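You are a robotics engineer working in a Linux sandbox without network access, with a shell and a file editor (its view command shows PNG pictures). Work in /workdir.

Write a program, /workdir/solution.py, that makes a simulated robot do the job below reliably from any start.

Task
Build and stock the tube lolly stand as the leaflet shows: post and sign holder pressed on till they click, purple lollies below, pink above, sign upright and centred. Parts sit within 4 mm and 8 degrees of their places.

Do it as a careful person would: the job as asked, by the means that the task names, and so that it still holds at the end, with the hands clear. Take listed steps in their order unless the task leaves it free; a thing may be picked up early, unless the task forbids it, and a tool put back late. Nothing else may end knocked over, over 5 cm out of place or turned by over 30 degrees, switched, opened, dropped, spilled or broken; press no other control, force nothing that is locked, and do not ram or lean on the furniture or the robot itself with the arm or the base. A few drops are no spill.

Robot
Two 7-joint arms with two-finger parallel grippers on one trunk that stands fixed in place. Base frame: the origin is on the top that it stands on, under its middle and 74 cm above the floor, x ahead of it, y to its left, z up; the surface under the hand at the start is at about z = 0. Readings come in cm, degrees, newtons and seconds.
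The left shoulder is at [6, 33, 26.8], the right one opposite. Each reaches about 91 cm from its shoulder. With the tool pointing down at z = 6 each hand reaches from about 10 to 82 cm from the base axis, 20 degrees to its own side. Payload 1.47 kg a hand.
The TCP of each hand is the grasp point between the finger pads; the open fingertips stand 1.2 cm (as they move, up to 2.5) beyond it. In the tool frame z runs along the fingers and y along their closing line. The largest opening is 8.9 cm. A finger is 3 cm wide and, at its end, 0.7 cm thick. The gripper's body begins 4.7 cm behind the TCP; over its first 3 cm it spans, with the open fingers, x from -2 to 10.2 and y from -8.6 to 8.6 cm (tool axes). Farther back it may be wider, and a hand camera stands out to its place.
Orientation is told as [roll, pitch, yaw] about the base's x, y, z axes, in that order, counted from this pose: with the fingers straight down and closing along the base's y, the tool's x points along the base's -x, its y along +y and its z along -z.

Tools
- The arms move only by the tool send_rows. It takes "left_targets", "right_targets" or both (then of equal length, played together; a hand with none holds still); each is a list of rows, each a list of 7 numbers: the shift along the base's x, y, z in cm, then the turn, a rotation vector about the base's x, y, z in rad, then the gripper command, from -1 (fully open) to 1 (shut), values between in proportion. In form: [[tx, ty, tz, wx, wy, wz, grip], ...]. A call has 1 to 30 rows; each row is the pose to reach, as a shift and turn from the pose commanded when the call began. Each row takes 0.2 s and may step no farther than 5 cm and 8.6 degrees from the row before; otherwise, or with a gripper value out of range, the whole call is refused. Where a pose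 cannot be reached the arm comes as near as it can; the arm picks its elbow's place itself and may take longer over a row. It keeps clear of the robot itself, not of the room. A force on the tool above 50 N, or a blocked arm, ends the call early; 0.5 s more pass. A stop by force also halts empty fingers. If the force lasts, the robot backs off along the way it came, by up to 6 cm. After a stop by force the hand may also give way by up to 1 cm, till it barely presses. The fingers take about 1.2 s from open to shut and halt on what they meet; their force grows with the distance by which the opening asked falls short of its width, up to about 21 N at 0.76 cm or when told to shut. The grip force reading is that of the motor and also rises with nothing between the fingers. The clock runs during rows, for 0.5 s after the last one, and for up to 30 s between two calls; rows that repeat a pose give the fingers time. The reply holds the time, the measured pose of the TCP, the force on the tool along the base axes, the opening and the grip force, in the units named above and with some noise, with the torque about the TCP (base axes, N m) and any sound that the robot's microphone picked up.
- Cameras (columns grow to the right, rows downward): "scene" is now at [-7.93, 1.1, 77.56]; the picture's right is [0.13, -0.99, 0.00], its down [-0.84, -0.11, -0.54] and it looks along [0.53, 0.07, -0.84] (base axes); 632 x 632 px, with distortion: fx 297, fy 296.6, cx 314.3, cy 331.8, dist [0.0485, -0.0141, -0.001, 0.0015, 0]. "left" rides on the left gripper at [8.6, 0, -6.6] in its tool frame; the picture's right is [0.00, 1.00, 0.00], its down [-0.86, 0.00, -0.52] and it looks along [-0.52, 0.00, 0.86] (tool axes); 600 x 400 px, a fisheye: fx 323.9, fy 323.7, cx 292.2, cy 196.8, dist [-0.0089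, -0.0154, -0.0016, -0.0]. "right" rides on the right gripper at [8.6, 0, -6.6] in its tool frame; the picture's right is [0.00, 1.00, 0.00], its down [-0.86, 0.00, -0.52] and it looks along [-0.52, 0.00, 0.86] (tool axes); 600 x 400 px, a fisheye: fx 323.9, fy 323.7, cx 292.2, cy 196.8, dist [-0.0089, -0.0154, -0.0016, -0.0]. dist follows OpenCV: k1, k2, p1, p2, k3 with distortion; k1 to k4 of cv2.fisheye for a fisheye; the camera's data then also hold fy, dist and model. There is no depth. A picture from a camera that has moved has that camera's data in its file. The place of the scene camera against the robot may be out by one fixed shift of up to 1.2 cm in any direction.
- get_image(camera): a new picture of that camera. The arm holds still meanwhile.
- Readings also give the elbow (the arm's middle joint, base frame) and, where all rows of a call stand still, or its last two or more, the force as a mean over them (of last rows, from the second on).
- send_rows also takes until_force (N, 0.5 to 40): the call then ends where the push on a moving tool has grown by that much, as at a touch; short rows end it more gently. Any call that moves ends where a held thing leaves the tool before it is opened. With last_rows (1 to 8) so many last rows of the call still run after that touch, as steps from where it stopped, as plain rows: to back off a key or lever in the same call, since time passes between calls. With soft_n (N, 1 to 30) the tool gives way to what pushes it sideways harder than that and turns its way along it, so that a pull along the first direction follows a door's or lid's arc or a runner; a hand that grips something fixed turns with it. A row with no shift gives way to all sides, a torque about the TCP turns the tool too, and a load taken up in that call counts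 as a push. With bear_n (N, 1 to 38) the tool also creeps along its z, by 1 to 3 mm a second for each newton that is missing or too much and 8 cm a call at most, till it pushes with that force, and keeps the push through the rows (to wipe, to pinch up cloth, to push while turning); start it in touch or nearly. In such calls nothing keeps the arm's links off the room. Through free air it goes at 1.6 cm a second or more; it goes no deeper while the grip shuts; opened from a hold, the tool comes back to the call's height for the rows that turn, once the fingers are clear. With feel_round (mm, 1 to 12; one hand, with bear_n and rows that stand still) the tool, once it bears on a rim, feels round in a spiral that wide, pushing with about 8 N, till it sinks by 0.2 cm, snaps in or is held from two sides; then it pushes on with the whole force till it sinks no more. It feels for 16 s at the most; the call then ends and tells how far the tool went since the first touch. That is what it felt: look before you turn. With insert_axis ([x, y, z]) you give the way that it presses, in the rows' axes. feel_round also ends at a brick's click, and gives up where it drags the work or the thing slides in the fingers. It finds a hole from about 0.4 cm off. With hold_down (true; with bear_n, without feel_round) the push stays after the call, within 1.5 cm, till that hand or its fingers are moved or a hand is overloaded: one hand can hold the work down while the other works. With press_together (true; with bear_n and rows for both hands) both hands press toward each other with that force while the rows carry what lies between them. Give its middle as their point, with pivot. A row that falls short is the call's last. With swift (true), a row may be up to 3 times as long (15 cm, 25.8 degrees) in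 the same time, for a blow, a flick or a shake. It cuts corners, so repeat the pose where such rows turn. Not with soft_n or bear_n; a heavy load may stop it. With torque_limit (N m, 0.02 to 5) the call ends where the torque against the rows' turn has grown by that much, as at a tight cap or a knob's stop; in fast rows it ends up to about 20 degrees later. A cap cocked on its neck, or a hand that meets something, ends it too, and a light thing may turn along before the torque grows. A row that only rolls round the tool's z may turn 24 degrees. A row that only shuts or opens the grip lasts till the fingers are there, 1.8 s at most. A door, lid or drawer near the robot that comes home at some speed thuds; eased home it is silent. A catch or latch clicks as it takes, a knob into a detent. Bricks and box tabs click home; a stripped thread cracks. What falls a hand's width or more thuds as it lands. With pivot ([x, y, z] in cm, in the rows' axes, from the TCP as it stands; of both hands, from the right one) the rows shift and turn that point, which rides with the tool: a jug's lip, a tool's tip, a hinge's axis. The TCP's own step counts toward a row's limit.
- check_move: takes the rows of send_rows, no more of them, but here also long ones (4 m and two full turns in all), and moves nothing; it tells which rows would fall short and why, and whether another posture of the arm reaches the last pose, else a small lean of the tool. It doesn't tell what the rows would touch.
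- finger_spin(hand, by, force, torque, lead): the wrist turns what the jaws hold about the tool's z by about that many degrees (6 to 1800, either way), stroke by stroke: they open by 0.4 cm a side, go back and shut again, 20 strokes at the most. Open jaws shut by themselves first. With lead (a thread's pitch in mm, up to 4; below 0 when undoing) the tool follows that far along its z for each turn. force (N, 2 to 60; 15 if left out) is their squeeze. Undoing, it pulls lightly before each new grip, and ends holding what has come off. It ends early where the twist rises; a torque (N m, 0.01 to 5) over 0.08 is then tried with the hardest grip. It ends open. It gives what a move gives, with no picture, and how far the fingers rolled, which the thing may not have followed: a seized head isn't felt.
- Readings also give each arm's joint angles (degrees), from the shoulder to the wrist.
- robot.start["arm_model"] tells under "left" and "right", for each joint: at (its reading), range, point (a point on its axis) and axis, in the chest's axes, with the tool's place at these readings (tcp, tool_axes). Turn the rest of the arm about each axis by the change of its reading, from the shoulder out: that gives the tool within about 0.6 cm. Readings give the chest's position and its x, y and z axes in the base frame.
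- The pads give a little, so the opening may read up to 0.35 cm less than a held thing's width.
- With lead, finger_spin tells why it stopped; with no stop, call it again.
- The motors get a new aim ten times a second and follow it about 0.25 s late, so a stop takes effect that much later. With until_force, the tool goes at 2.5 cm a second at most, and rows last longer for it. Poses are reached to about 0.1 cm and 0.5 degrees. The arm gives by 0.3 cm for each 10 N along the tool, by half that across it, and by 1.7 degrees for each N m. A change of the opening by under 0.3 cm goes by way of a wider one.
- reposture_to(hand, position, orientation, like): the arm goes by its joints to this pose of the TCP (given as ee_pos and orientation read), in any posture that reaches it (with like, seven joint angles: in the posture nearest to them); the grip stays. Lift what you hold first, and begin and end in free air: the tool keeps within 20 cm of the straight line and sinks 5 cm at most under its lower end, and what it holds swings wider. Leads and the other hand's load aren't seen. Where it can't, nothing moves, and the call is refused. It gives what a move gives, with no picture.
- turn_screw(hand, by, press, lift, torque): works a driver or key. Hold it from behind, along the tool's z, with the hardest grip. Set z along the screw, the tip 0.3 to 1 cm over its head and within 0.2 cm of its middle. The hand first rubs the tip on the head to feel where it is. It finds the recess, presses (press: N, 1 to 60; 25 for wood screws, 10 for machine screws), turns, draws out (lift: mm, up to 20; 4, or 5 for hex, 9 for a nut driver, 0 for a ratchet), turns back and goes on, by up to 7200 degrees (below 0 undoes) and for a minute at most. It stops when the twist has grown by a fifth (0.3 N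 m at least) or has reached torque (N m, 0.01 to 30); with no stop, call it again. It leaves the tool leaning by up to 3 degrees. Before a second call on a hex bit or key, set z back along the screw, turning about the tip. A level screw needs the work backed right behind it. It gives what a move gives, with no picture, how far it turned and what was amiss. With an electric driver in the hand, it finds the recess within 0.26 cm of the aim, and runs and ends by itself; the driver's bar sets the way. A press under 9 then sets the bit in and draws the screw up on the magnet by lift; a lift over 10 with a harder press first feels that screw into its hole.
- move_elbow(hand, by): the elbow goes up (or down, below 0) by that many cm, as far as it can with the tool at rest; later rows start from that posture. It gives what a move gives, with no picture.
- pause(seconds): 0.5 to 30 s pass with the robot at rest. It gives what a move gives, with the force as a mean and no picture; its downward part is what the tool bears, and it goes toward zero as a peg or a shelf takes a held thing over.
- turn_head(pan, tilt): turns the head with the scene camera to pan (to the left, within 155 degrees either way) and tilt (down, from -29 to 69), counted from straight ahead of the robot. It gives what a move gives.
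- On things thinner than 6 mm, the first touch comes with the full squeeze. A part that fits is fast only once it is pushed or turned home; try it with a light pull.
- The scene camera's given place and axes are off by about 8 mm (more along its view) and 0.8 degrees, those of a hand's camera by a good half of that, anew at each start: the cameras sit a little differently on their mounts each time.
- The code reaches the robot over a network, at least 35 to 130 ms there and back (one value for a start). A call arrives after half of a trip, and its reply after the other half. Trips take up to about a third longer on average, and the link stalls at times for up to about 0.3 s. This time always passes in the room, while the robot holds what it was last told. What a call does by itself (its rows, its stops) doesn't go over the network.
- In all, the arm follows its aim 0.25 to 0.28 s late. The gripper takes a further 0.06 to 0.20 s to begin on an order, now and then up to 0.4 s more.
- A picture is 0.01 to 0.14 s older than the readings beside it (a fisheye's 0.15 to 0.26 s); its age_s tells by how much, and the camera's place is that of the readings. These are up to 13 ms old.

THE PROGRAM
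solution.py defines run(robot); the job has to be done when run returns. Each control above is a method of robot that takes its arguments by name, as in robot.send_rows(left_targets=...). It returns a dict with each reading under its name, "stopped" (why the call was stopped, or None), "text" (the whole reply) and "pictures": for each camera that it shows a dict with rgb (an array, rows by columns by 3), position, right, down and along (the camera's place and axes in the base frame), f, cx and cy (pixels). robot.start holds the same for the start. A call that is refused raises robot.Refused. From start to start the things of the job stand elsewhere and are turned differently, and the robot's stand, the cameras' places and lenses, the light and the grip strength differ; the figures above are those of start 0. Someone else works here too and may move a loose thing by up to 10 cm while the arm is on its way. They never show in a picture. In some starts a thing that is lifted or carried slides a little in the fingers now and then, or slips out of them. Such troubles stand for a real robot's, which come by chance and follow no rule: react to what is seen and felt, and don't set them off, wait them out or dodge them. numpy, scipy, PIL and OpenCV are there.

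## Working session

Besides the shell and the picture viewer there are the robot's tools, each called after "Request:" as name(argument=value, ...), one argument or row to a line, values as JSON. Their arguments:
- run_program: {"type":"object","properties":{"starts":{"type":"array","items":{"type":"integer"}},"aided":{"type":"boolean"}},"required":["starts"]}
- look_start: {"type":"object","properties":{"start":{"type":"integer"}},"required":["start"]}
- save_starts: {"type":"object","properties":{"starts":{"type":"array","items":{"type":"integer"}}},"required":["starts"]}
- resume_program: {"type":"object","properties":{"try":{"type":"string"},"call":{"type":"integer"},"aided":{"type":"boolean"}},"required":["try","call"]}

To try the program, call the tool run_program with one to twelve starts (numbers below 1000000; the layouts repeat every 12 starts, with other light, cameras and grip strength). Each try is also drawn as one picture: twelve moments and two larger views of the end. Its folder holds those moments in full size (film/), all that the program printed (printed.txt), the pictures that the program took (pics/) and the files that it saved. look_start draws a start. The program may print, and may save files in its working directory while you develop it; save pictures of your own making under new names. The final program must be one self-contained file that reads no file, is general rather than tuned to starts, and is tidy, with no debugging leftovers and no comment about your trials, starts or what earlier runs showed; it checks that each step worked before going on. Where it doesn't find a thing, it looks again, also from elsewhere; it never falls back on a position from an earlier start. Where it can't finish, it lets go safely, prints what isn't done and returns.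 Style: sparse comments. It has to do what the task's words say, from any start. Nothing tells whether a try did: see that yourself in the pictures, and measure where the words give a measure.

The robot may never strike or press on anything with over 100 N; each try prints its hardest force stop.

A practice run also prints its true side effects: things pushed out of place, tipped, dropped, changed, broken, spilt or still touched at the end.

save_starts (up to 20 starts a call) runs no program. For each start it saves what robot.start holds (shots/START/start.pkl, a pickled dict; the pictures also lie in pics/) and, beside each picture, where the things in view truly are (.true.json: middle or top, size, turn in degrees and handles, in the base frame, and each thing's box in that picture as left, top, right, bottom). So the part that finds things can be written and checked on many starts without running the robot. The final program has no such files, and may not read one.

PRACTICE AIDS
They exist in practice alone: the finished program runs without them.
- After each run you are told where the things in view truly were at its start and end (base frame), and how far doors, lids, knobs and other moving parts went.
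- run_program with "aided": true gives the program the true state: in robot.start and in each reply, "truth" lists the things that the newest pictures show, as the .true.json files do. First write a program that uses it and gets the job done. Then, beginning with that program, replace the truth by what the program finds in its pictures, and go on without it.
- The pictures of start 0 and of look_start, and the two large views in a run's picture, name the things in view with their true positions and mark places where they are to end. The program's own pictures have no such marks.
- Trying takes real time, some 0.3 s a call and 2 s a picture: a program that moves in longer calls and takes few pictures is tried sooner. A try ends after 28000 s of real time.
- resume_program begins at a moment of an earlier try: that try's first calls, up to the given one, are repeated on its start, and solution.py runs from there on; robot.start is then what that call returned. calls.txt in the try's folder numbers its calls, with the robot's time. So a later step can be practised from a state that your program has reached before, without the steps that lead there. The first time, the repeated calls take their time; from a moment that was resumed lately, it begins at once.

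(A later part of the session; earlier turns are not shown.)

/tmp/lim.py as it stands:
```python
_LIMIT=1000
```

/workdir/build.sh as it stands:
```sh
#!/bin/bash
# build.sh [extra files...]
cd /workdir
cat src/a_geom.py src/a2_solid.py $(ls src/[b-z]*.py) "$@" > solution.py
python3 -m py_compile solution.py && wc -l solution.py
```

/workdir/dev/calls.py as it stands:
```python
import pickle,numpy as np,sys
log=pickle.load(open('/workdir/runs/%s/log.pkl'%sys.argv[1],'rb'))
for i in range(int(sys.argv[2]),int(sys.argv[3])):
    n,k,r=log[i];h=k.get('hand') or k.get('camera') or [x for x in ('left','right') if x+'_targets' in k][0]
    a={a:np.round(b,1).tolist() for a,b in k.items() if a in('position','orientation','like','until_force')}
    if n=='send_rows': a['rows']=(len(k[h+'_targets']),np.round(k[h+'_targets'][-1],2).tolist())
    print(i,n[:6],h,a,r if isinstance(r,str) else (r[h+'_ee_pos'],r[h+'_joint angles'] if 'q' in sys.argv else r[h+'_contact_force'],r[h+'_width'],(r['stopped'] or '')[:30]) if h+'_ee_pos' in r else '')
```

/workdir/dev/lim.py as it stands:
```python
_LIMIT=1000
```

```bash
cd /workdir && cat > dev/brief.sh <<'E'
#!/bin/bash
# brief.sh RUNPREFIX... : the events of a try that are not routine
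for d in "$@"; do echo "== $d"; grep -E "DROP|SHOVE|PICK.*lean [1-9]|\!|placed False|push False|UNSEEN|missing \['|Traceback|Error|stopped|refused|picked False|lean [1-9][0-9]* err|press" $d/dev.txt | cut -c1-${W:-130} | awk '{k=$0; sub(/^ *[0-9]+/,"",k); if(!(k in s)){s[k]=1; print}}'; done
E
chmod +x dev/brief.sh; dev/brief.sh runs/041*
```

```text
== runs/041_start92
  67 DROP purple [39.43  2.   13.1 ]
  70   ! place the purple slipped out of the fingers
 110       purple  [40.    3.    1.07] lean 88 err[-0.    0.08  0.08  0.   -1.54]
 110       purple  [42.2   6.95  1.07] lean 90 err[-0.02  0.02 -0.01  0.   -0.35]
 122 DROP purple [51.31 25.53 11.99]
 164       purple  [51.21 27.29  1.25] lean 91 err[0.05 0.08 0.06 0.   1.28]
 190 SHOVE False purple [40.    3.    1.07] -> [40.    3.    1.07]
 190 SHOVE False purple [42.2   6.95  1.07] -> [42.2   6.95  1.07]
 199 SHOVE True purple [51.21 27.29  1.25] -> [50.62 36.28  1.25]
 199 PICK purple left [40.    3.    1.07] lean 88 cost 4.4 pitch 45
 220 DROP purple [33.76  2.54 11.59]
 265       purple  [50.26 36.83  1.1 ] lean 90 err[-0.03  0.03  0.    0.   -0.06]
 265       purple  [35.62  9.26  1.07] lean 89 err[ 0.07  0.01  0.03  0.   -0.92]
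 265 PICK purple left [35.62  9.26  1.07] lean 89 cost 3.0 pitch 45
 298 PICK purple left [42.2   6.95  1.07] lean 90 cost 5.0 pitch 60
 333 PICK purple left [50.26 36.83  1.1 ] lean 90 cost 3.4 pitch 90
 350    placed False  err[ 0.09  0.21  3.54  0.   -0.6 ] sup [0.88] n70
 362 PICK purple right [46.14  8.3   1.07] lean 90 cost 4.8 pitch 60
 406 Traceback (most recent call last):
    [a.park() for a in j.arms];raise RuntimeError('purple done')
RuntimeError: purple done
== runs/041_start93
  69 DROP purple [30.34 42.75 12.03]
  72   ! place the purple slipped out of the fingers
 121       purple  [69.13 64.72  1.07] lean 88 err[ 0.04 -0.07  0.68  0.   -0.57]
 132 DROP purple [28.13 17.28 12.65]
 186       purple  [69.45 64.67  1.07] lean 89 err[ 0.2  -0.12  0.63  0.    0.2 ]
 186       purple  [27.63 16.87  1.07] lean 88 err[-0.06  0.13  0.09  0.   -1.75]
 209 PICK purple left [27.63 16.87  1.07] lean 88 cost 6.1 pitch 60
 232 DROP purple [36.03  9.62 14.38]
 283       purple  [33.65  9.64  1.88] lean 6 err[ 0.02 -0.04 -0.05  0.   -0.83]
 283       purple  [69.36 64.79  1.11] lean 90 err[ 0.21 -0.    0.59  0.    1.31]
 283       purple  [16.31 10.19  1.07] lean 89 err[-0.01 -0.02  0.02  0.   -0.78]
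 283 PICK purple left [33.65  9.64  1.88] lean 6 cost 0.2 pitch 0
 310 PICK purple right [16.31 10.19  1.07] lean 89 cost 5.5 pitch 60
 338   [send_rows ['stopped in row 13 (right hand): the held thing left the tool']]
 339   ! push_home the purple slipped out of the fingers
 389       purple  [33.65 -3.54  2.02] lean 8 err[ 0.06  0.06 -0.02  0.   -0.26]
 389       purple  [69.4  64.77  1.27] lean 91 err[ 0.22 -0.02  0.67  0.    2.45]
 389 PICK purple right [33.65 -3.54  2.02] lean 8 cost 0.1 pitch 0
 440 SHOVE False purple [69.4  64.77  1.27] -> [69.4  64.77  1.27]
 481       purple  [68.98 64.76  1.07] lean 89 err[-0.06 -0.04  0.61  0.    0.47]
 481 SHOVE False purple [68.98 64.76  1.07] -> [68.98 64.76  1.07]
 521       purple  [69.17 64.73  1.07] lean 89 err[ 0.12 -0.07  0.62  0.    0.34]
 521 SHOVE False purple [69.17 64.73  1.07] -> [69.17 64.73  1.07]
 553       purple  [69.89 64.73  1.07] lean 86 err[ 0.44 -0.03  0.84  0.   -2.88]
 553 SHOVE False purple [69.89 64.73  1.07] -> [69.89 64.73  1.07]
 591       purple  [69.67 64.3   1.06] lean 81 err[ 0.23 -0.41  1.16  0.   -7.63]
 591 SHOVE False purple [69.67 64.3   1.06] -> [69.67 64.3   1.06]
 623       purple  [69.92 64.4   1.05] lean 79 err[ 0.35 -0.27  1.31  0.   -9.92]
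 623 SHOVE False purple [69.92 64.4   1.05] -> [69.92 64.4   1.05]
 661       purple  [69.6  64.45  1.06] lean 82 err[ 0.18 -0.27  1.14  0.   -7.35]
 661 SHOVE False purple [69.6  64.45  1.06] -> [69.6  64.45  1.06]
 699       purple  [69.45 64.63  1.07] lean 86 err[ 0.2  -0.14  0.85  0.   -3.01]
 699 SHOVE False purple [69.45 64.63  1.07] -> [69.45 64.63  1.07]
 739       purple  [69.29 64.75  1.07] lean 89 err[ 0.19 -0.04  0.67  0.   -0.44]
 739 SHOVE False purple [69.29 64.75  1.07] -> [69.29 64.75  1.07]
 771       purple  [69.84 64.7   1.07] lean 87 err[ 0.4  -0.06  0.81  0.   -2.45]
 771 SHOVE False purple [69.84 64.7   1.07] -> [69.84 64.7   1.07]grep: warning: stray \ before !
grep: warning: stray \ before !
```

```bash
cd /workdir && sed -i 's/|\\!|/|!|/' dev/brief.sh && ./build.sh dev/rec.py dev/lim.py
```

```text
2043 solution.py
```

Request:
run_program(
  starts=[94,95,96,97,98,99,100,101,102,103],
  aided=true,
)

```text
start 94: the program ran to its end; ended at 821 s after 403 calls; force stops 0; side effects: none; picture: runs/042_start94/film.png
truly, at the start (base frame, cm): weighted stand foot middle [40.5, 1.0, 1.9], turned 0.0 degrees; upper tier middle [36.4, 20.7, 1.2], turned -93.0 degrees; stand sign middle [21.9, -12.3, 5.1], turned -84.0 degrees; purple tube lolly middle [20.3, 27.3, 4.0], turned 2.0 degrees; purple tube lolly middle [25.9, 23.5, 4.0], turned -78.0 degrees; purple tube lolly middle [45.8, 37.4, 4.0], turned 176.0 degrees; purple tube lolly middle [22.8, 49.9, 4.0], turned 73.0 degrees; pink tube lolly middle [31.1, -17.7, 4.0], turned 175.0 degrees; pink tube lolly middle [44.0, -13.2, 4.0], turned 102.0 degrees; pink tube lolly middle [27.7, -6.3, 4.0], turned -20.0 degrees; pink tube lolly middle [44.5, -31.1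, 4.0], turned -41.0 degrees; stand post middle [22.6, 9.7, 8.2], turned -109.0 degrees; sign holder middle [13.7, 18.4, 3.9], turned -149.0 degrees; grape lolly tray middle [33.0, 39.0, 1.1], turned -90.0 degrees; leaflet middle [61.4, 5.7, 13.3], turned -90.0 degrees; parts block middle [21.5, 6.4, 1.3], turned -109.0 degrees
truly, at the end (base frame, cm): weighted stand foot middle [40.5, 1.0, 1.9], turned 0.0 degrees; upper tier middle [40.5, 1.0, 13.8], turned -179.0 degrees; stand sign middle [40.6, 1.1, 25.8], turned 0.0 degrees; purple tube lolly middle [40.5, -5.6, 5.8], turned -28.0 degrees; purple tube lolly middle [47.1, 1.0, 5.8], turned -123.0 degrees; purple tube lolly middle [33.9, 1.0, 5.8], turned 132.0 degrees; purple tube lolly middle [40.5, 7.6, 5.8], turned -1.0 degrees; pink tube lolly middle [43.4, 4.0, 17.0], turned -155.0 degrees; pink tube lolly middle [43.5, -1.8, 17.0], turned 72.0 degrees; pink tube lolly middle [37.7, 3.8, 17.0], turned 100.0 degrees; pink tube lolly middle [37.7, -1.9, 17.0], turned 19.0 degrees; stand post middle [40.5, 1.0, 9.4], turned 0.0 degrees; sign holder middle [40.5, 1.0, 19.0], turned 180.0 degrees; grape lolly tray middle [33.0, 39.0, 1.1], turned -90.0 degrees; strawberry lolly tray middle [33.9, -25.5, 1.1], turned -86.0 degrees
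The stand is built and stocked.
calls 404, real 527 s, cpu 51 s

start 95: the program ran to its end; ended at 773 s after 406 calls; force stops 0; side effects: none; picture: runs/042_start95/film.png
truly, at the start (base frame, cm): weighted stand foot middle [35.3, 7.7, 1.9], turned -81.0 degrees; upper tier middle [14.6, 21.5, 1.2], turned 3.0 degrees; stand sign middle [23.2, -9.7, 5.1], turned -93.0 degrees; purple tube lolly middle [21.5, 40.1, 4.0], turned -33.0 degrees; purple tube lolly middle [34.6, 49.5, 4.0], turned -44.0 degrees; purple tube lolly middle [44.2, 20.9, 4.0], turned -128.0 degrees; purple tube lolly middle [33.1, 27.9, 4.0], turned -94.0 degrees; pink tube lolly middle [41.4, -16.4, 4.0], turned 129.0 degrees; pink tube lolly middle [41.4, -31.5, 4.4], turned -46.0 degrees; pink tube lolly middle [14.6, -19.5, 4.0], turned -55.0 degrees; pink tube lolly middle [29.7, -10.7, 4.0], turned 81.0 degrees; stand post middle [16.2, 9.1, 8.2], turned -84.0 degrees; sign holder middle [13.2, -10.4, 3.9], turned 172.0 degrees; leaflet middle [59.7, -1.0, 13.3], turned -94.0 degrees; grape lolly tray middle [33.0, 39.0, 1.1], turned -90.0 degrees; sign rest middle [23.2, -9.7, 1.0], turned -93.0 degrees
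truly, at the end (base frame, cm): weighted stand foot middle [35.4, 7.7, 1.9], turned -81.0 degrees; upper tier middle [35.3, 7.7, 13.8], turned -81.0 degrees; stand sign middle [35.4, 7.8, 25.8], turned -81.0 degrees; purple tube lolly middle [36.3, 1.1, 5.8], turned -99.0 degrees; purple tube lolly middle [28.8, 6.7, 5.8], turned 175.0 degrees; purple tube lolly middle [41.9, 8.7, 5.8], turned -134.0 degrees; purple tube lolly middle [34.3, 14.2, 5.8], turned -132.0 degrees; pink tube lolly middle [32.9, 4.4, 17.0], turned 137.0 degrees; pink tube lolly middle [32.0, 10.2, 17.0], turned 113.0 degrees; pink tube lolly middle [37.8, 11.0, 17.0], turned -17.0 degrees; pink tube lolly middle [38.6, 5.3, 17.0], turned 58.0 degrees; stand post middle [35.4, 7.7, 9.4], turned -81.0 degrees; sign holder middle [35.4, 7.7, 19.0], turned 98.0 degrees; strawberry lolly tray middle [36.4, -27.9, 1.1], turned -98.0 degrees; grape lolly tray middle [33.0, 39.0, 1.1], turned -90.0 degrees
The stand is built and stocked.
calls 407, real 543 s, cpu 59 s

start 96: the program ran to its end; ended at 784 s after 421 calls; force stops 0; side effects: none; picture: runs/042_start96/film.png
truly, at the start (base frame, cm): weighted stand foot middle [36.8, -4.1, 1.9], turned 82.0 degrees; upper tier middle [35.0, 17.2, 1.2], turned 46.0 degrees; stand sign middle [20.5, -8.8, 5.1], turned -68.0 degrees; purple tube lolly middle [30.7, 51.3, 4.0], turned -66.0 degrees; purple tube lolly middle [48.6, 39.6, 4.0], turned -71.0 degrees; purple tube lolly middle [22.3, 19.3, 4.0], turned 115.0 degrees; purple tube lolly middle [46.8, 28.1, 4.0], turned 18.0 degrees; pink tube lolly middle [14.6, -18.0, 4.0], turned 124.0 degrees; pink tube lolly middle [31.0, -16.5, 4.0], turned 3.0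 degrees; pink tube lolly middle [20.2, -16.9, 4.0], turned 93.0 degrees; pink tube lolly middle [37.7, -36.1, 4.0], turned -101.0 degrees; stand post middle [19.4, 11.4, 8.2], turned -108.0 degrees; sign holder middle [3.4, 17.2, 3.9], turned -92.0 degrees; leaflet middle [59.6, 10.8, 13.3], turned -90.0 degrees; grape lolly tray middle [33.0, 39.0, 1.1], turned -90.0 degrees; sign rest middle [20.5, -8.8, 1.0], turned -68.0 degrees
truly, at the end (base frame, cm): weighted stand foot middle [36.8, -4.2, 1.9], turned 82.0 degrees; upper tier middle [36.8, -4.1, 13.8], turned -98.0 degrees; stand sign middle [36.7, -4.0, 25.8], turned -97.0 degrees; purple tube lolly middle [30.3, -3.3, 5.8], turned -149.0 degrees; purple tube lolly middle [37.8, 2.3, 5.8], turned -124.0 degrees; purple tube lolly middle [35.9, -10.6, 5.8], turned 122.0 degrees; purple tube lolly middle [43.4, -5.1, 5.8], turned 25.0 degrees; pink tube lolly middle [34.4, -0.9, 17.0], turned 78.0 degrees; pink tube lolly middle [39.3, -7.4, 17.0], turned 56.0 degrees; pink tube lolly middle [33.5, -6.6, 17.0], turned -125.0 degrees; pink tube lolly middle [40.1, -1.6, 17.0], turned -80.0 degrees; stand post middle [36.8, -4.2, 9.4], turned -98.0 degrees; sign holder middle [36.8, -4.2, 19.0], turned -98.0 degrees; grape lolly tray middle [33.0, 39.0, 1.1], turned -90.0 degrees; strawberry lolly tray middle [33.0, -25.0, 1.1], turned -90.0 degrees; leaflet middle [59.6, 10.8, 13.3], turned -90.0 degrees
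The stand is built and stocked.
calls 422, real 516 s, cpu 46 s

start 97: the program ran to its end; ended at 899 s after 449 calls; force stops 0; side effects: none; picture: runs/042_start97/film.png
truly, at the start (base frame, cm): weighted stand foot middle [35.8, 6.4, 1.9], turned -90.0 degrees; upper tier middle [34.1, 23.3, 1.2], turned -98.0 degrees; stand sign middle [29.3, -8.8, 5.1], turned -123.0 degrees; purple tube lolly middle [19.4, 18.9, 4.0], turned 9.0 degrees; purple tube lolly middle [38.9, 50.4, 4.0], turned 110.0 degrees; purple tube lolly middle [13.8, 43.5, 4.0], turned 22.0 degrees; purple tube lolly middle [6.8, 12.1, 4.0], turned 19.0 degrees; pink tube lolly middle [48.2, -19.1, 4.0], turned -57.0 degrees; pink tube lolly middle [35.5, -33.9, 4.4], turned 132.0 degrees; pink tube lolly middle [29.3, -22.8, 4.4], turned -167.0 degrees; pink tube lolly middle [26.5, -16.5, 4.0], turned -11.0 degrees; stand post middle [20.3, 10.2, 8.2], turned -83.0 degrees; sign holder middle [23.6, -4.0, 0.8], turned 176.0 degrees; leaflet middle [57.8, 14.1, 13.3], turned -91.0 degrees; grape lolly tray middle [33.0, 39.0, 1.1], turned -90.0 degrees; sign rest middle [29.3, -8.9, 1.0], turned -123.0 degrees
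truly, at the end (base frame, cm): weighted stand foot middle [35.8, 6.4, 1.9], turned -90.0 degrees; upper tier middle [35.8, 6.4, 13.8], turned 89.0 degrees; stand sign middle [35.6, 6.5, 25.8], turned -90.0 degrees; purple tube lolly middle [35.8, -0.1, 5.8], turned -7.0 degrees; purple tube lolly middle [35.9, 13.0, 5.8], turned 19.0 degrees; purple tube lolly middle [42.4, 6.5, 5.8], turned -98.0 degrees; purple tube lolly middle [29.2, 6.5, 5.8], turned 19.0 degrees; pink tube lolly middle [32.9, 3.6, 17.0], turned -42.0 degrees; pink tube lolly middle [38.7, 3.5, 17.0], turned 101.0 degrees; pink tube lolly middle [32.9, 9.4, 17.0], turned 13.0 degrees; pink tube lolly middle [38.7, 9.3, 17.0], turned 109.0 degrees; stand post middle [35.8, 6.4, 9.4], turned -90.0 degrees; sign holder middle [35.7, 6.4, 19.0], turned -90.0 degrees; leaflet middle [57.8, 14.1, 13.3], turned -91.0 degrees; strawberry lolly tray middle [33.6, -29.0, 1.1], turned -102.0 degrees; grape lolly tray middle [33.0, 39.0, 1.1], turned -90.0 degrees
The stand is built and stocked.
calls 450, real 599 s, cpu 83 s

start 98: the program ran to its end; ended at 865 s after 435 calls; force stops 0; side effects: none; picture: runs/042_start98/film.png
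truly, at the start (base frame, cm): weighted stand foot middle [35.1, 10.8, 1.9], turned -93.0 degrees; upper tier middle [24.6, 28.4, 1.2], turned -79.0 degrees; stand sign middle [22.2, -6.0, 5.1], turned -91.0 degrees; purple tube lolly middle [39.0, 24.0, 4.0], turned -86.0 degrees; purple tube lolly middle [12.8, 24.4, 4.0], turned -122.0 degrees; purple tube lolly middle [52.7, 31.3, 4.0], turned 41.0 degrees; purple tube lolly middle [44.7, 54.0, 4.0], turned 117.0 degrees; pink tube lolly middle [14.5, 0.4, 4.0], turned -29.0 degrees; pink tube lolly middle [15.5, -13.9, 4.0], turned 21.0 degrees; pink tube lolly middle [39.2, -9.5, 4.0], turned -131.0 degrees; pink tube lolly middle [23.5, -16.8, 4.0], turned -7.0 degrees; stand post middle [18.5, 15.8, 8.2], turned -94.0 degrees; sign holder middle [31.0, -3.1, 3.9], turned 98.0 degrees; leaflet middle [56.4, 4.4, 13.3], turned -90.0 degrees; grape lolly tray middle [33.0, 44.0, 1.1], turned -90.0 degrees; strawberry lolly tray middle [36.6, -17.4, 1.1], turned -104.0 degrees
truly, at the end (base frame, cm): weighted stand foot middle [35.1, 10.8, 1.9], turned -93.0 degrees; upper tier middle [35.1, 10.8, 13.8], turned 87.0 degrees; stand sign middle [35.2, 10.8, 25.8], turned -93.0 degrees; purple tube lolly middle [28.6, 11.1, 5.8], turned -119.0 degrees; purple tube lolly middle [41.7, 10.5, 5.8], turned 147.0 degrees; purple tube lolly middle [34.9, 4.2, 5.8], turned -67.0 degrees; purple tube lolly middle [35.5, 17.4, 5.8], turned 54.0 degrees; pink tube lolly middle [37.8, 7.7, 17.0], turned -77.0 degrees; pink tube lolly middle [32.4, 13.8, 17.0], turned -11.0 degrees; pink tube lolly middle [32.1, 8.1, 17.0], turned -133.0 degrees; pink tube lolly middle [38.2, 13.5, 17.0], turned 96.0 degrees; stand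 post middle [35.1, 10.8, 9.4], turned -93.0 degrees; sign holder middle [35.2, 10.8, 19.0], turned 88.0 degrees; grape lolly tray middle [33.0, 44.0, 1.1], turned -90.0 degrees; strawberry lolly tray middle [36.6, -17.4, 1.1], turned -104.0 degrees
The stand is built and stocked.
calls 436, real 582 s, cpu 63 s

start 99: the program ran to its end; ended at 903 s after 445 calls; force stops 0; side effects: none; picture: runs/042_start99/film.png
truly, at the start (base frame, cm): weighted stand foot middle [36.8, 5.2, 1.9], turned -97.0 degrees; upper tier middle [17.5, 23.2, 1.2], turned 96.0 degrees; purple tube lolly middle [54.4, 40.1, 4.0], turned -158.0 degrees; purple tube lolly middle [15.2, 13.3, 4.0], turned 74.0 degrees; purple tube lolly middle [31.8, 32.2, 4.4], turned -62.0 degrees; purple tube lolly middle [33.9, 19.6, 4.0], turned 64.0 degrees; pink tube lolly middle [50.0, -23.4, 4.0], turned 96.0 degrees; pink tube lolly middle [45.5, -28.9, 4.0], turned -65.0 degrees; pink tube lolly middle [37.4, -10.2, 4.0], turned 164.0 degrees; pink tube lolly middle [33.7, -16.1, 4.0], turned -132.0 degrees; stand post middle [21.8, 6.5, 8.2], turned -91.0 degrees; leaflet middle [59.2, 3.5, 13.3], turned -94.0 degrees; grape lolly tray middle [37.3, 30.8, 1.1], turned -89.0 degrees; parts block middle [21.8, 3.0, 1.3], turned -91.0 degrees; strawberry lolly tray middle [33.0, -30.0, 1.1], turned -90.0 degrees
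truly, at the end (base frame, cm): weighted stand foot middle [36.8, 5.2, 1.9], turned -97.0 degrees; upper tier middle [36.8, 5.2, 13.8], turned 85.0 degrees; stand sign middle [36.9, 5.2, 25.8], turned -97.0 degrees; purple tube lolly middle [36.1, -1.4, 5.8], turned 90.0 degrees; purple tube lolly middle [30.3, 6.0, 5.8], turned 22.0 degrees; purple tube lolly middle [43.3, 4.4, 5.8], turned -99.0 degrees; purple tube lolly middle [37.6, 11.7, 5.8], turned 117.0 degrees; pink tube lolly middle [40.0, 7.9, 17.0], turned -148.0 degrees; pink tube lolly middle [39.5, 2.1, 17.0], turned 49.0 degrees; pink tube lolly middle [34.2, 8.4, 17.0], turned 161.0 degrees; pink tube lolly middle [33.7, 2.5, 17.0], turned -151.0 degrees; stand post middle [36.8, 5.2, 9.4], turned -97.0 degrees; sign holder middle [36.9, 5.2, 19.0], turned 83.0 degrees; grape lolly tray middle [37.3, 30.8, 1.1], turned -89.0 degrees; strawberry lolly tray middle [33.0, -30.0, 1.1], turned -90.0 degrees
Setback: the purple could not be found.
The stand is built and stocked.
calls 446, real 556 s, cpu 53 s

start 100: the program ran to its end; ended at 767 s after 404 calls; force stops 0; side effects: none; picture: runs/042_start100/film.png
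truly, at the start (base frame, cm): weighted stand foot middle [34.1, 5.9, 1.9], turned -92.0 degrees; upper tier middle [17.0, 18.2, 1.2], turned 78.0 degrees; stand sign middle [24.7, -12.5, 5.1], turned -104.0 degrees; purple tube lolly middle [30.1, 20.1, 4.0], turned -30.0 degrees; purple tube lolly middle [42.7, 18.6, 4.0], turned 75.0 degrees; purple tube lolly middle [22.9, 31.2, 4.0], turned 60.0 degrees; purple tube lolly middle [46.5, 34.2, 4.4], turned 64.0 degrees; pink tube lolly middle [37.9, -9.8, 4.0], turned 22.0 degrees; pink tube lolly middle [17.8, -15.4, 4.0], turned -168.0 degrees; pink tube lolly middle [6.3, -22.3, 4.0], turned -104.0 degrees; pink tube lolly middle [39.5, -16.0, 4.0], turned -118.0 degrees; stand post middle [17.0, 4.8, 8.2], turned -99.0 degrees; sign holder middle [47.1, -14.0, 3.9], turned -41.0 degrees; grape lolly tray middle [41.8, 32.3, 1.1], turned -84.0 degrees; leaflet middle [61.6, -7.7, 13.3], turned -90.0 degrees; sign rest middle [24.7, -12.5, 1.0], turned -104.0 degrees
truly, at the end (base frame, cm): weighted stand foot middle [34.1, 5.9, 1.9], turned -92.0 degrees; upper tier middle [34.1, 6.0, 13.8], turned 88.0 degrees; stand sign middle [34.2, 6.1, 25.8], turned -91.0 degrees; purple tube lolly middle [34.3, 12.5, 5.8], turned -32.0 degrees; purple tube lolly middle [33.9, -0.6, 5.8], turned 44.0 degrees; purple tube lolly middle [40.6, 5.8, 5.8], turned 28.0 degrees; purple tube lolly middle [27.4, 6.1, 5.8], turned 17.0 degrees; pink tube lolly middle [36.9, 3.0, 17.0], turned 123.0 degrees; pink tube lolly middle [37.1, 8.7, 17.0], turned -124.0 degrees; pink tube lolly middle [31.2, 9.0, 17.0], turned -45.0 degrees; pink tube lolly middle [31.1, 3.2, 17.0], turned 165.0 degrees; stand post middle [34.1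, 5.9, 9.4], turned -92.0 degrees; sign holder middle [34.1, 6.0, 19.0], turned -92.0 degrees; grape lolly tray middle [41.8, 32.3, 1.1], turned -84.0 degrees; strawberry lolly tray middle [33.0, -30.0, 1.1], turned -90.0 degrees
The stand is built and stocked.
calls 405, real 527 s, cpu 49 s

start 101: the program ran to its end; ended at 1121 s after 593 calls; force stops 0; side effects: none; picture: runs/042_start101/film.png
truly, at the start (base frame, cm): weighted stand foot middle [37.4, 5.3, 1.9], turned -82.0 degrees; upper tier middle [25.0, 24.3, 1.2], turned -92.0 degrees; stand sign middle [21.2, -15.0, 5.1], turned -91.0 degrees; purple tube lolly middle [46.1, 28.6, 4.0], turned 133.0 degrees; purple tube lolly middle [8.8, 19.1, 4.0], turned -125.0 degrees; purple tube lolly middle [42.2, 22.3, 4.0], turned -62.0 degrees; purple tube lolly middle [34.3, 21.3, 4.0], turned 108.0 degrees; pink tube lolly middle [40.1, -9.1, 4.0], turned -176.0 degrees; pink tube lolly middle [34.5, -7.7, 4.0], turned 3.0 degrees; pink tube lolly middle [23.3, -3.9, 4.0], turned 44.0 degrees; pink tube lolly middle [25.2, -35.9, 4.0], turned -159.0 degrees; stand post middle [17.8, 10.2, 8.2], turned -77.0 degrees; sign holder middle [10.4, -5.2, 3.9], turned -163.0 degrees; leaflet middle [59.7, 9.2, 13.3], turned -91.0 degrees; grape lolly tray middle [33.0, 39.0, 1.1], turned -90.0 degrees; strawberry lolly tray middle [33.0, -25.0, 1.1], turned -90.0 degrees
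truly, at the end (base frame, cm): weighted stand foot middle [37.4, 5.3, 1.9], turned -82.0 degrees; upper tier middle [37.4, 5.3, 13.8], turned -82.0 degrees; stand sign middle [37.5, 5.4, 25.8], turned 98.0 degrees; purple tube lolly middle [30.9, 4.3, 5.8], turned 37.0 degrees; purple tube lolly middle [38.4, -1.3, 5.8], turned -83.0 degrees; purple tube lolly middle [44.0, 6.2, 5.8], turned -84.0 degrees; purple tube lolly middle [36.5, 11.9, 5.8], turned 86.0 degrees; pink tube lolly middle [40.7, 2.9, 17.0], turned 0.0 degrees; pink tube lolly middle [39.9, 8.6, 17.0], turned 94.0 degrees; pink tube lolly middle [35.0, 2.1, 17.0], turned -6.0 degrees; pink tube lolly middle [34.1, 7.8, 17.0], turned 15.0 degrees; stand post middle [37.4, 5.3, 9.4], turned -82.0 degrees; sign holder middle [37.5, 5.3, 19.0], turned 98.0 degrees; grape lolly tray middle [33.0, 39.0, 1.1], turned -90.0 degrees; strawberry lolly tray middle [33.0, -25.0, 1.1], turned -90.0 degrees; leaflet middle [59.7, 9.2, 13.3], turned -91.0 degrees
Setback: the holder slipped out of the fingers.
Setback: the pink slipped out of the fingers.
Setback: the pink slipped out of the fingers.
The stand is built and stocked.
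calls 594, real 717 s, cpu 83 s

start 102: the program ran to its end; ended at 804 s after 411 calls; force stops 0; side effects: none; picture: runs/042_start102/film.png
truly, at the start (base frame, cm): weighted stand foot middle [35.7, 1.4, 1.9], turned 94.0 degrees; upper tier middle [35.9, 19.0, 1.2], turned -86.0 degrees; stand sign middle [19.8, -8.0, 5.1], turned -85.0 degrees; purple tube lolly middle [25.0, 27.0, 4.0], turned 69.0 degrees; purple tube lolly middle [13.2, 25.9, 4.0], turned -121.0 degrees; purple tube lolly middle [45.0, 31.3, 4.0], turned 2.0 degrees; purple tube lolly middle [20.5, 42.7, 4.0], turned 96.0 degrees; pink tube lolly middle [22.9, -19.1, 4.0], turned -123.0 degrees; pink tube lolly middle [44.1, -14.5, 4.0], turned -27.0 degrees; pink tube lolly middle [49.3, -31.6, 4.0], turned 40.0 degrees; pink tube lolly middle [10.8, -2.9, 4.0], turned -123.0 degrees; stand post middle [18.9, 9.7, 8.2], turned -71.0 degrees; sign holder middle [23.2, 17.9, 3.9], turned -82.0 degrees; leaflet middle [58.5, 3.2, 13.3], turned -92.0 degrees; grape lolly tray middle [33.0, 39.0, 1.1], turned -90.0 degrees; strawberry lolly tray middle [33.0, -25.0, 1.1], turned -90.0 degrees
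truly, at the end (base frame, cm): weighted stand foot middle [35.7, 1.4, 1.9], turned 94.0 degrees; upper tier middle [35.7, 1.4, 13.8], turned 93.0 degrees; stand sign middle [35.8, 1.5, 25.8], turned -86.0 degrees; purple tube lolly middle [29.2, 1.0, 5.8], turned 13.0 degrees; purple tube lolly middle [36.1, -5.2, 5.8], turned -162.0 degrees; purple tube lolly middle [35.3, 8.0, 5.8], turned -39.0 degrees; purple tube lolly middle [42.4, 1.8, 5.8], turned 9.0 degrees; pink tube lolly middle [38.4, 4.6, 17.0], turned -74.0 degrees; pink tube lolly middle [38.8, -1.2, 17.0], turned -115.0 degrees; pink tube lolly middle [33.0, -1.6, 17.0], turned 74.0 degrees; pink tube lolly middle [32.7, 4.2, 17.0], turned -133.0 degrees; stand post middle [35.7, 1.4, 9.4], turned -86.0 degrees; sign holder middle [35.8, 1.4, 19.0], turned -86.0 degrees; grape lolly tray middle [33.0, 39.0, 1.1], turned -90.0 degrees; strawberry lolly tray middle [33.0, -25.0, 1.1], turned -90.0 degrees
The stand is built and stocked.
calls 412, real 552 s, cpu 59 s

start 103: the program ran to its end; ended at 746 s after 354 calls; force stops 0; side effects: none; picture: runs/042_start103/film.png
truly, at the start (base frame, cm): weighted stand foot middle [39.5, 4.4, 1.9], turned -3.0 degrees; upper tier middle [38.0, 22.4, 1.2], turned 177.0 degrees; stand sign middle [13.3, 2.7, 5.1], turned -98.0 degrees; purple tube lolly middle [39.2, 38.0, 4.4], turned 35.0 degrees; purple tube lolly middle [51.6, 37.8, 4.0], turned 59.0 degrees; purple tube lolly middle [9.9, 25.6, 4.0], turned -162.0 degrees; purple tube lolly middle [32.0, 54.0, 4.0], turned -80.0 degrees; pink tube lolly middle [20.8, -11.9, 4.0], turned 109.0 degrees; pink tube lolly middle [27.2, 1.0, 4.0], turned 80.0 degrees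; pink tube lolly middle [14.9, -13.5, 4.0], turned -56.0 degrees; pink tube lolly middle [27.4, -12.5, 4.0], turned -94.0 degrees; stand post middle [16.8, 20.1, 8.2], turned -60.0 degrees; sign holder middle [24.3, 8.5, 1.7], turned -58.0 degrees; grape lolly tray middle [35.8, 39.4, 1.1], turned -91.0 degrees; leaflet middle [61.0, 4.2, 13.3], turned -90.0 degrees; strawberry lolly tray middle [33.0, -25.0, 1.1], turned -90.0 degrees
truly, at the end (base frame, cm): weighted stand foot middle [39.5, 4.4, 1.9], turned -3.0 degrees; upper tier middle [38.0, 22.4, 1.2], turned 177.0 degrees; stand sign middle [13.3, 2.7, 5.1], turned -98.0 degrees; purple tube lolly middle [32.8, 4.7, 5.8], turned 56.0 degrees; purple tube lolly middle [39.2, -2.2, 5.8], turned -35.0 degrees; purple tube lolly middle [10.0, 25.6, 4.0], turned -160.0 degrees; purple tube lolly middle [39.8, 11.0, 5.8], turned -147.0 degrees; pink tube lolly middle [20.8, -11.9, 4.0], turned 109.0 degrees; pink tube lolly middle [27.2, 1.0, 4.0], turned 80.0 degrees; pink tube lolly middle [14.9, -13.5, 4.0], turned -56.0 degrees; pink tube lolly middle [27.4, -12.5, 4.0], turned -94.0 degrees; stand post middle [27.8, -34.1, 1.3], turned -75.0 degrees; sign holder middle [24.3, 8.4, 1.7], turned -58.0 degrees; strawberry lolly tray middle [33.0, -25.0, 1.1], turned -90.0 degrees
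Setback: the purple slipped out of the fingers.
Setback: there is no free way for the left arm.
Setback: there is no free way for the left arm.
Setback: there is no free way for the left arm.
Setback: there is no free way for the left arm.
Setback: there is no free way for the left arm.
Setback: there is no free way for the left arm.
Setback: there is no free way for the left arm.
Setback: there is no free way for the left arm.
Setback: there is no free way for the left arm.
Could not clear the left hand, as the post slipped out of the fingers.
Not done: purple, post, tier, holder, pink, pink, pink, pink, sign, centring the sign
calls 355, real 638 s, cpu 188 s
```

```bash
cd /workdir; awk '$1>128' runs/042_start103/dev.txt | cut -c1-190 | head -40; python3 dev/calls.py 042_start103 158 200 q | cut -c1-230; grep -A6 STOCK runs/042_start99/dev.txt | cut -c1-200 | head -14
```

```text
 138    hover err[-0.02  0.06 -0.05 -1.24  0.  ] sup [0.55 0.59 0.58] n 403
 141    picked True w 0.84
 144 PICK purple left [ 9.83 25.67  0.  ] lean 0 cost 12.2 pitch 30
 151    hover err[ 0.05 -0.05  0.    0.    0.  ] sup [0.83] n 57
 154    picked True w 2.01
 155   [send_rows ['stopped in row 2 (left hand): the held thing left the tool']]
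 156   ! place the purple slipped out of the fingers
 241   [refused reposture_to: it found no way there; nothing moved]
 253   [refused reposture_to: it found no way there; nothing moved]
 265   [refused reposture_to: it found no way there; nothing moved]
 277   [refused reposture_to: it found no way there; nothing moved]
 289   [refused reposture_to: it found no way there; nothing moved]
 301   [refused reposture_to: it found no way there; nothing moved]
 313   [refused reposture_to: it found no way there; nothing moved]
 325   [refused reposture_to: it found no way there; nothing moved]
 337   [refused reposture_to: it found no way there; nothing moved]
 349   [refused reposture_to: it found no way there; nothing moved]
 350   [send_rows ['heard: thud']]
 351   [send_rows ['stopped in row 1 (right hand): the held thing left the tool']]
158 repost left {'position': [41.0, 33.0, 40.0], 'orientation': [0.0, 0.0, 180.0], 'like': [-0.0, -22.9, 0.0, 111.1, -0.0, 91.8, -0.0]} ([40.97, 32.91, 39.99], [0.1, -22.9, 0.1, 111.1, -0.1, 91.9, 0.2], 3.08, '')
159 send_r left {'rows': (2, [0.0, 0.0, 0.0, 0.0, 0.0, 0.0, -1.0])} ([41.03, 33.01, 39.99], [0.1, -22.8, 0.0, 111.0, -0.1, 91.8, 0.0], 8.88, '')
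160 send_r left {'until_force': 8, 'rows': (4, [-4.71, 4.99, -6.04, -0.0, -0.09, -0.0, -1.0])} ([36.24, 37.92, 33.94], [-2.3, -38.3, -5.2, 133.1, -2.7, 80.0, -6.3], 8.88, '')
161 get_im left {} 
162 repost left {'position': [21.5, 52.3, 32.7], 'orientation': [-0.0, 8.0, -140.0], 'like': [-53.0, -53.6, 0.0, 143.7, 1.8, 82.1, -13.1]} ([21.4, 52.26, 32.7], [-51.2, -53.9, -1.2, 143.9, 0.8, 81.9, -12.3], 8.88, '')
163 get_im left {} 
164 repost left {'position': [40.0, 50.1, 35.2], 'orientation': [0.0, 12.0, -90.0], 'like': [-19.9, -22.8, 0.0, 120.7, -11.5, 78.3, 72.1]} ([40.05, 50.03, 35.21], [-20.4, -22.8, 0.4, 120.6, -11.3, 78.3, 72.2], 8.88, '')
165 get_im left {} 
166 repost left {'position': [31.7, 10.8, 37.7], 'orientation': [-0.0, -0.0, 20.0], 'like': [40.8, -25.9, 0.0, 117.2, -0.0, 88.7, -119.2]} ([31.7, 10.8, 37.76], [42.4, -25.9, -1.1, 117.2, -0.5, 88.7, -118.6], 8.88, '')
167 get_im left {} 
168 repost left {'position': [38.0, 21.2, 35.7], 'orientation': [0.0, 5.0, -90.0], 'like': [23.5, -24.6, 0.0, 119.3, -4.6, 87.4, 113.8]} ([37.98, 21.21, 35.72], [23.1, -24.7, 0.3, 119.4, -4.5, 87.3, 113.5], 8.88, '')
169 get_im left {} 
170 repost left {'position': [21.9, 24.4, 33.9], 'orientation': [0.0, 5.0, -130.0], 'like': [35.4, -59.8, 0.0, 141.9, -5.0, 97.5, 84.7]} ([21.9, 24.47, 33.9], [32.3, -59.9, 1.4, 142.0, -3.8, 97.4, 82.5], 8.88, '')
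171 get_im left {} 
172 repost left {'position': [34.3, 8.0, 33.9], 'orientation': [0.0, 5.0, 180.0], 'like': [43.5, -22.7, 0.0, 121.8, -3.5, 77.2, 44.2]} ([34.32, 7.9, 33.94], [44.0, -22.1, -0.2, 121.3, -3.7, 77.7, 44.5], 8.88, '')
173 get_im left {} 
174 repost left {'position': [21.3, 31.4, 16.2], 'orientation': [0.0, -25.0, -150.0], 'like': [-8.2, -42.5, 0.0, 162.4, 9.1, 83.7, 18.9]} ([21.27, 31.41, 16.27], [-8.1, -42.7, -0.2, 162.4, 9.0, 83.7, 18.8], 8.88, '')
175 get_im left {} 
176 send_r left {'rows': (2, [0.0, 0.0, 4.0, 0.0, 0.0, 0.0, -1.0])} ([21.29, 31.52, 20.27], [-8.2, -45.3, -0.5, 157.0, 8.6, 91.5, 19.8], 8.88, '')
177 repost left {'position': [-7.4, 25.1, 23.6], 'orientation': [0.0, -25.0, -0.0], 'like': [161.9, -44.8, 0.0, 151.3, -7.6, 97.3, -17.5]} ([-7.35, 25.11, 23.56], [157.4, -44.9, 3.7, 151.4, -6.1, 97.0, -20.1], 8.88, '')
178 send_r left {'until_force': 8, 'rows': (2, [-0.02, -0.02, -3.99, 0.0, 0.0, 0.0, -1.0])} ([-7.37, 25.07, 19.57], [153.5, -43.8, 7.1, 157.3, -4.4, 89.6, -21.4], 8.88, '')
179 get_im left {} 
180 send_r right {'rows': (4, [2.92, -0.0, 8.91, -0.0, 0.12, 0.0, 1.0])} ([44.01, -32.93, 48.82], [0.0, -3.8, 0.1, 76.0, 0.0, 115.0, 0.3], 0.84, '')
181 repost right {'position': [45.6, -33.4, 41.3], 'orientation': [-1.4, -18.7, -179.6], 'like': [160.0, -4.0, -160.0, 80.0, 0.0, 115.0, 0.0]} ([45.62, -33.39, 41.32], [148.9, -4.3, -148.1, 80.1, -0.8, 114.9, 0.9], 0.84, '')
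182 send_r left {'until_force': 6, 'rows': (4, [0.0, 0.0, 8.0, 0.0, 0.0, 0.0, -1.0])} ([-7.45, 25.12, 27.63], [152.8, -45.1, 6.8, 144.7, -5.0, 103.2, -23.4], 8.88, '')
183 send_r left {'until_force': 6, 'rows': (4, [0.0, 0.0, 8.0, 0.0, 0.0, 0.0, -1.0])} ([-7.4, 25.1, 35.62], [151.8, -42.7, 6.8, 130.4, -6.0, 115.0, -25.6], 8.88, '')
184 send_r left {'until_force': 6, 'rows': (4, [0.0, 0.0, 8.0, 0.0, 0.0, 0.0, -1.0])} ([-7.34, 25.03, 43.55], [152.0, -37.2, 6.3, 113.6, -7.5, 126.3, -27.0], 8.88, '')
185 send_r left {'until_force': 6, 'rows': (4, [0.0, 0.0, 8.0, 0.0, 0.0, 0.0, -1.0])} ([-7.44, 24.9, 51.45], [150.8, -28.9, 7.1, 93.3, -9.6, 138.1, -29.4], 8.88, '')
186 repost right {'position': [43.9, -33.0, 48.9], 'orientation': [-0.0, -7.0, 180.0], 'like': [0.0, -4.0, 0.0, 76.0, 0.0, 115.0, 0.0]} ([43.86, -33.02, 48.93], [13.3, -3.8, -12.5, 75.6, -0.6, 115.5, 0.7], 0.84, '')
187 send_r right {'until_force': 8, 'rows': (4, [-2.86, 0.02, -8.93, -0.0, -0.13, 0.0, 1.0])} ([41.03, -32.98, 39.97], [13.2, -23.3, -9.7, 111.1, -3.9, 91.9, 4.2], 0.84, '')
188 send_r right {'rows': (4, [2.87, -0.02, 8.96, 0.0, 0.12, 0.0, 1.0])} ([44.01, -33.04, 48.96], [12.7, -4.3, -11.6, 76.2, -1.1, 114.6, 0.8], 0.84, '')
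189 repost right {'position': [45.6, -33.4, 41.3], 'orientation': [-1.4, -18.7, -179.6], 'like': [160.0, -4.0, -160.0, 80.0, 0.0, 115.0, 0.0]} ([45.61, -33.4, 41.3], [147.2, -4.1, -146.3, 80.4, -0.9, 114.6, 0.8], 0.84, '')
190 send_r left {'until_force': 6, 'rows': (4, [0.0, 0.0, 8.0, 0.0, 0.0, 0.0, -1.0])} ([-7.41, 25.0, 59.58], [148.3, -15.4, 11.0, 64.3, -13.9, 153.5, -32.9], 8.88, '')
191 send_r left {'until_force': 6, 'rows': (4, [0.0, 0.0, 8.0, 0.0, 0.0, 0.0, -1.0])} ([-7.39, 25.14, 63.95], [153.4, 4.3, 21.0, 27.2, -30.9, 172.6, -35.1], 8.88, '')
192 send_r left {'until_force': 6, 'rows': (4, [0.0, 0.0, 8.0, 0.0, 0.0, 0.0, -1.0])} ([-7.38, 25.13, 63.95], [153.4, 4.3, 21.0, 27.4, -30.9, 172.6, -35.1], 8.88, '')
193 send_r left {'until_force': 6, 'rows': (4, [0.0, 0.0, 8.0, 0.0, 0.0, 0.0, -1.0])} ([-7.38, 25.13, 63.95], [153.4, 4.3, 21.0, 27.4, -30.9, 172.6, -35.1], 8.88, '')
194 repost right {'position': [43.9, -33.0, 48.9], 'orientation': [-0.0, -7.0, 180.0], 'like': [0.0, -4.0, 0.0, 76.0, 0.0, 115.0, 0.0]} ([43.91, -33.02, 48.94], [12.9, -4.0, -12.1, 75.8, -0.7, 115.2, 0.6], 0.84, '')
195 send_r right {'until_force': 8, 'rows': (4, [-2.91, 0.02, -8.94, -0.0, -0.12, -0.0, 1.0])} ([40.93, -32.95, 39.94], [12.9, -23.4, -9.5, 111.2, -3.8, 92.1, 4.0], 0.84, '')
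196 send_r right {'rows': (4, [2.97, -0.05, 8.99, -0.0, 0.12, -0.0, 1.0])} ([44.08, -33.04, 49.07], [12.3, -3.9, -11.3, 75.5, -0.9, 115.0, 1.1], 0.84, '')
197 repost right {'position': [45.6, -33.4, 41.3], 'orientation': [-1.4, -18.7, -179.6], 'like': [160.0, -4.0, -160.0, 80.0, 0.0, 115.0, 0.0]} ([45.59, -33.4, 41.3], [148.9, -4.1, -148.2, 80.3, -0.6, 114.8, 0.8], 0.84, '')
198 send_r left {'until_force': 6, 'rows': (4, [0.0, 0.0, 8.0, 0.0, 0.0, 0.0, -1.0])} ([-7.38, 25.14, 63.95], [153.4, 4.3, 21.0, 27.3, -31.0, 172.6, -35.1], 8.88, '')
199 send_r left {'until_force': 6, 'rows': (4, [0.0, 0.0, 8.0, 0.0, 0.0, 0.0, -1.0])} ([-7.38, 25.14, 63.95], [153.4, 4.3, 21.0, 27.3, -31.0, 172.6, -35.1], 8.88, '')
  56 STOCK 10 views; edges [-57.   61.5  66. ] [array([ 0.37,  0.06, -0.53, -0.79,  0.12, -0.33]), array([0.19, 0.01, 0.74, 0.16, 0.4 , 0.63])]
  56       missing ['purple'] empty 12
  94 STOCK 15 views; edges [-57.   61.5  66. ] 
  94       missing [] empty 12
  94 PICK purple left [33.89 19.63  0.  ] lean 0 cost 0.2 pitch 0
 100    hover err[0.01 0.   0.   0.   0.  ] sup [0.7] n 60
 103    picked True w 2.13
 109    base foot err[0.06 0.06 0.   0.04 0.  ] sup [0.66 0.63] n1177 moved 0.00 0.0
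 109    hold  err[ 0.03 -0.01 -0.04  0.   -0.6 ] sup [0.7  0.66] n137 tip moved [ 0.03  0.06 -0.01] swing -0.0
--
 445 STOCK 13 views; edges [-57.   61.5  66. ] 
 445       missing [] empty 0
```

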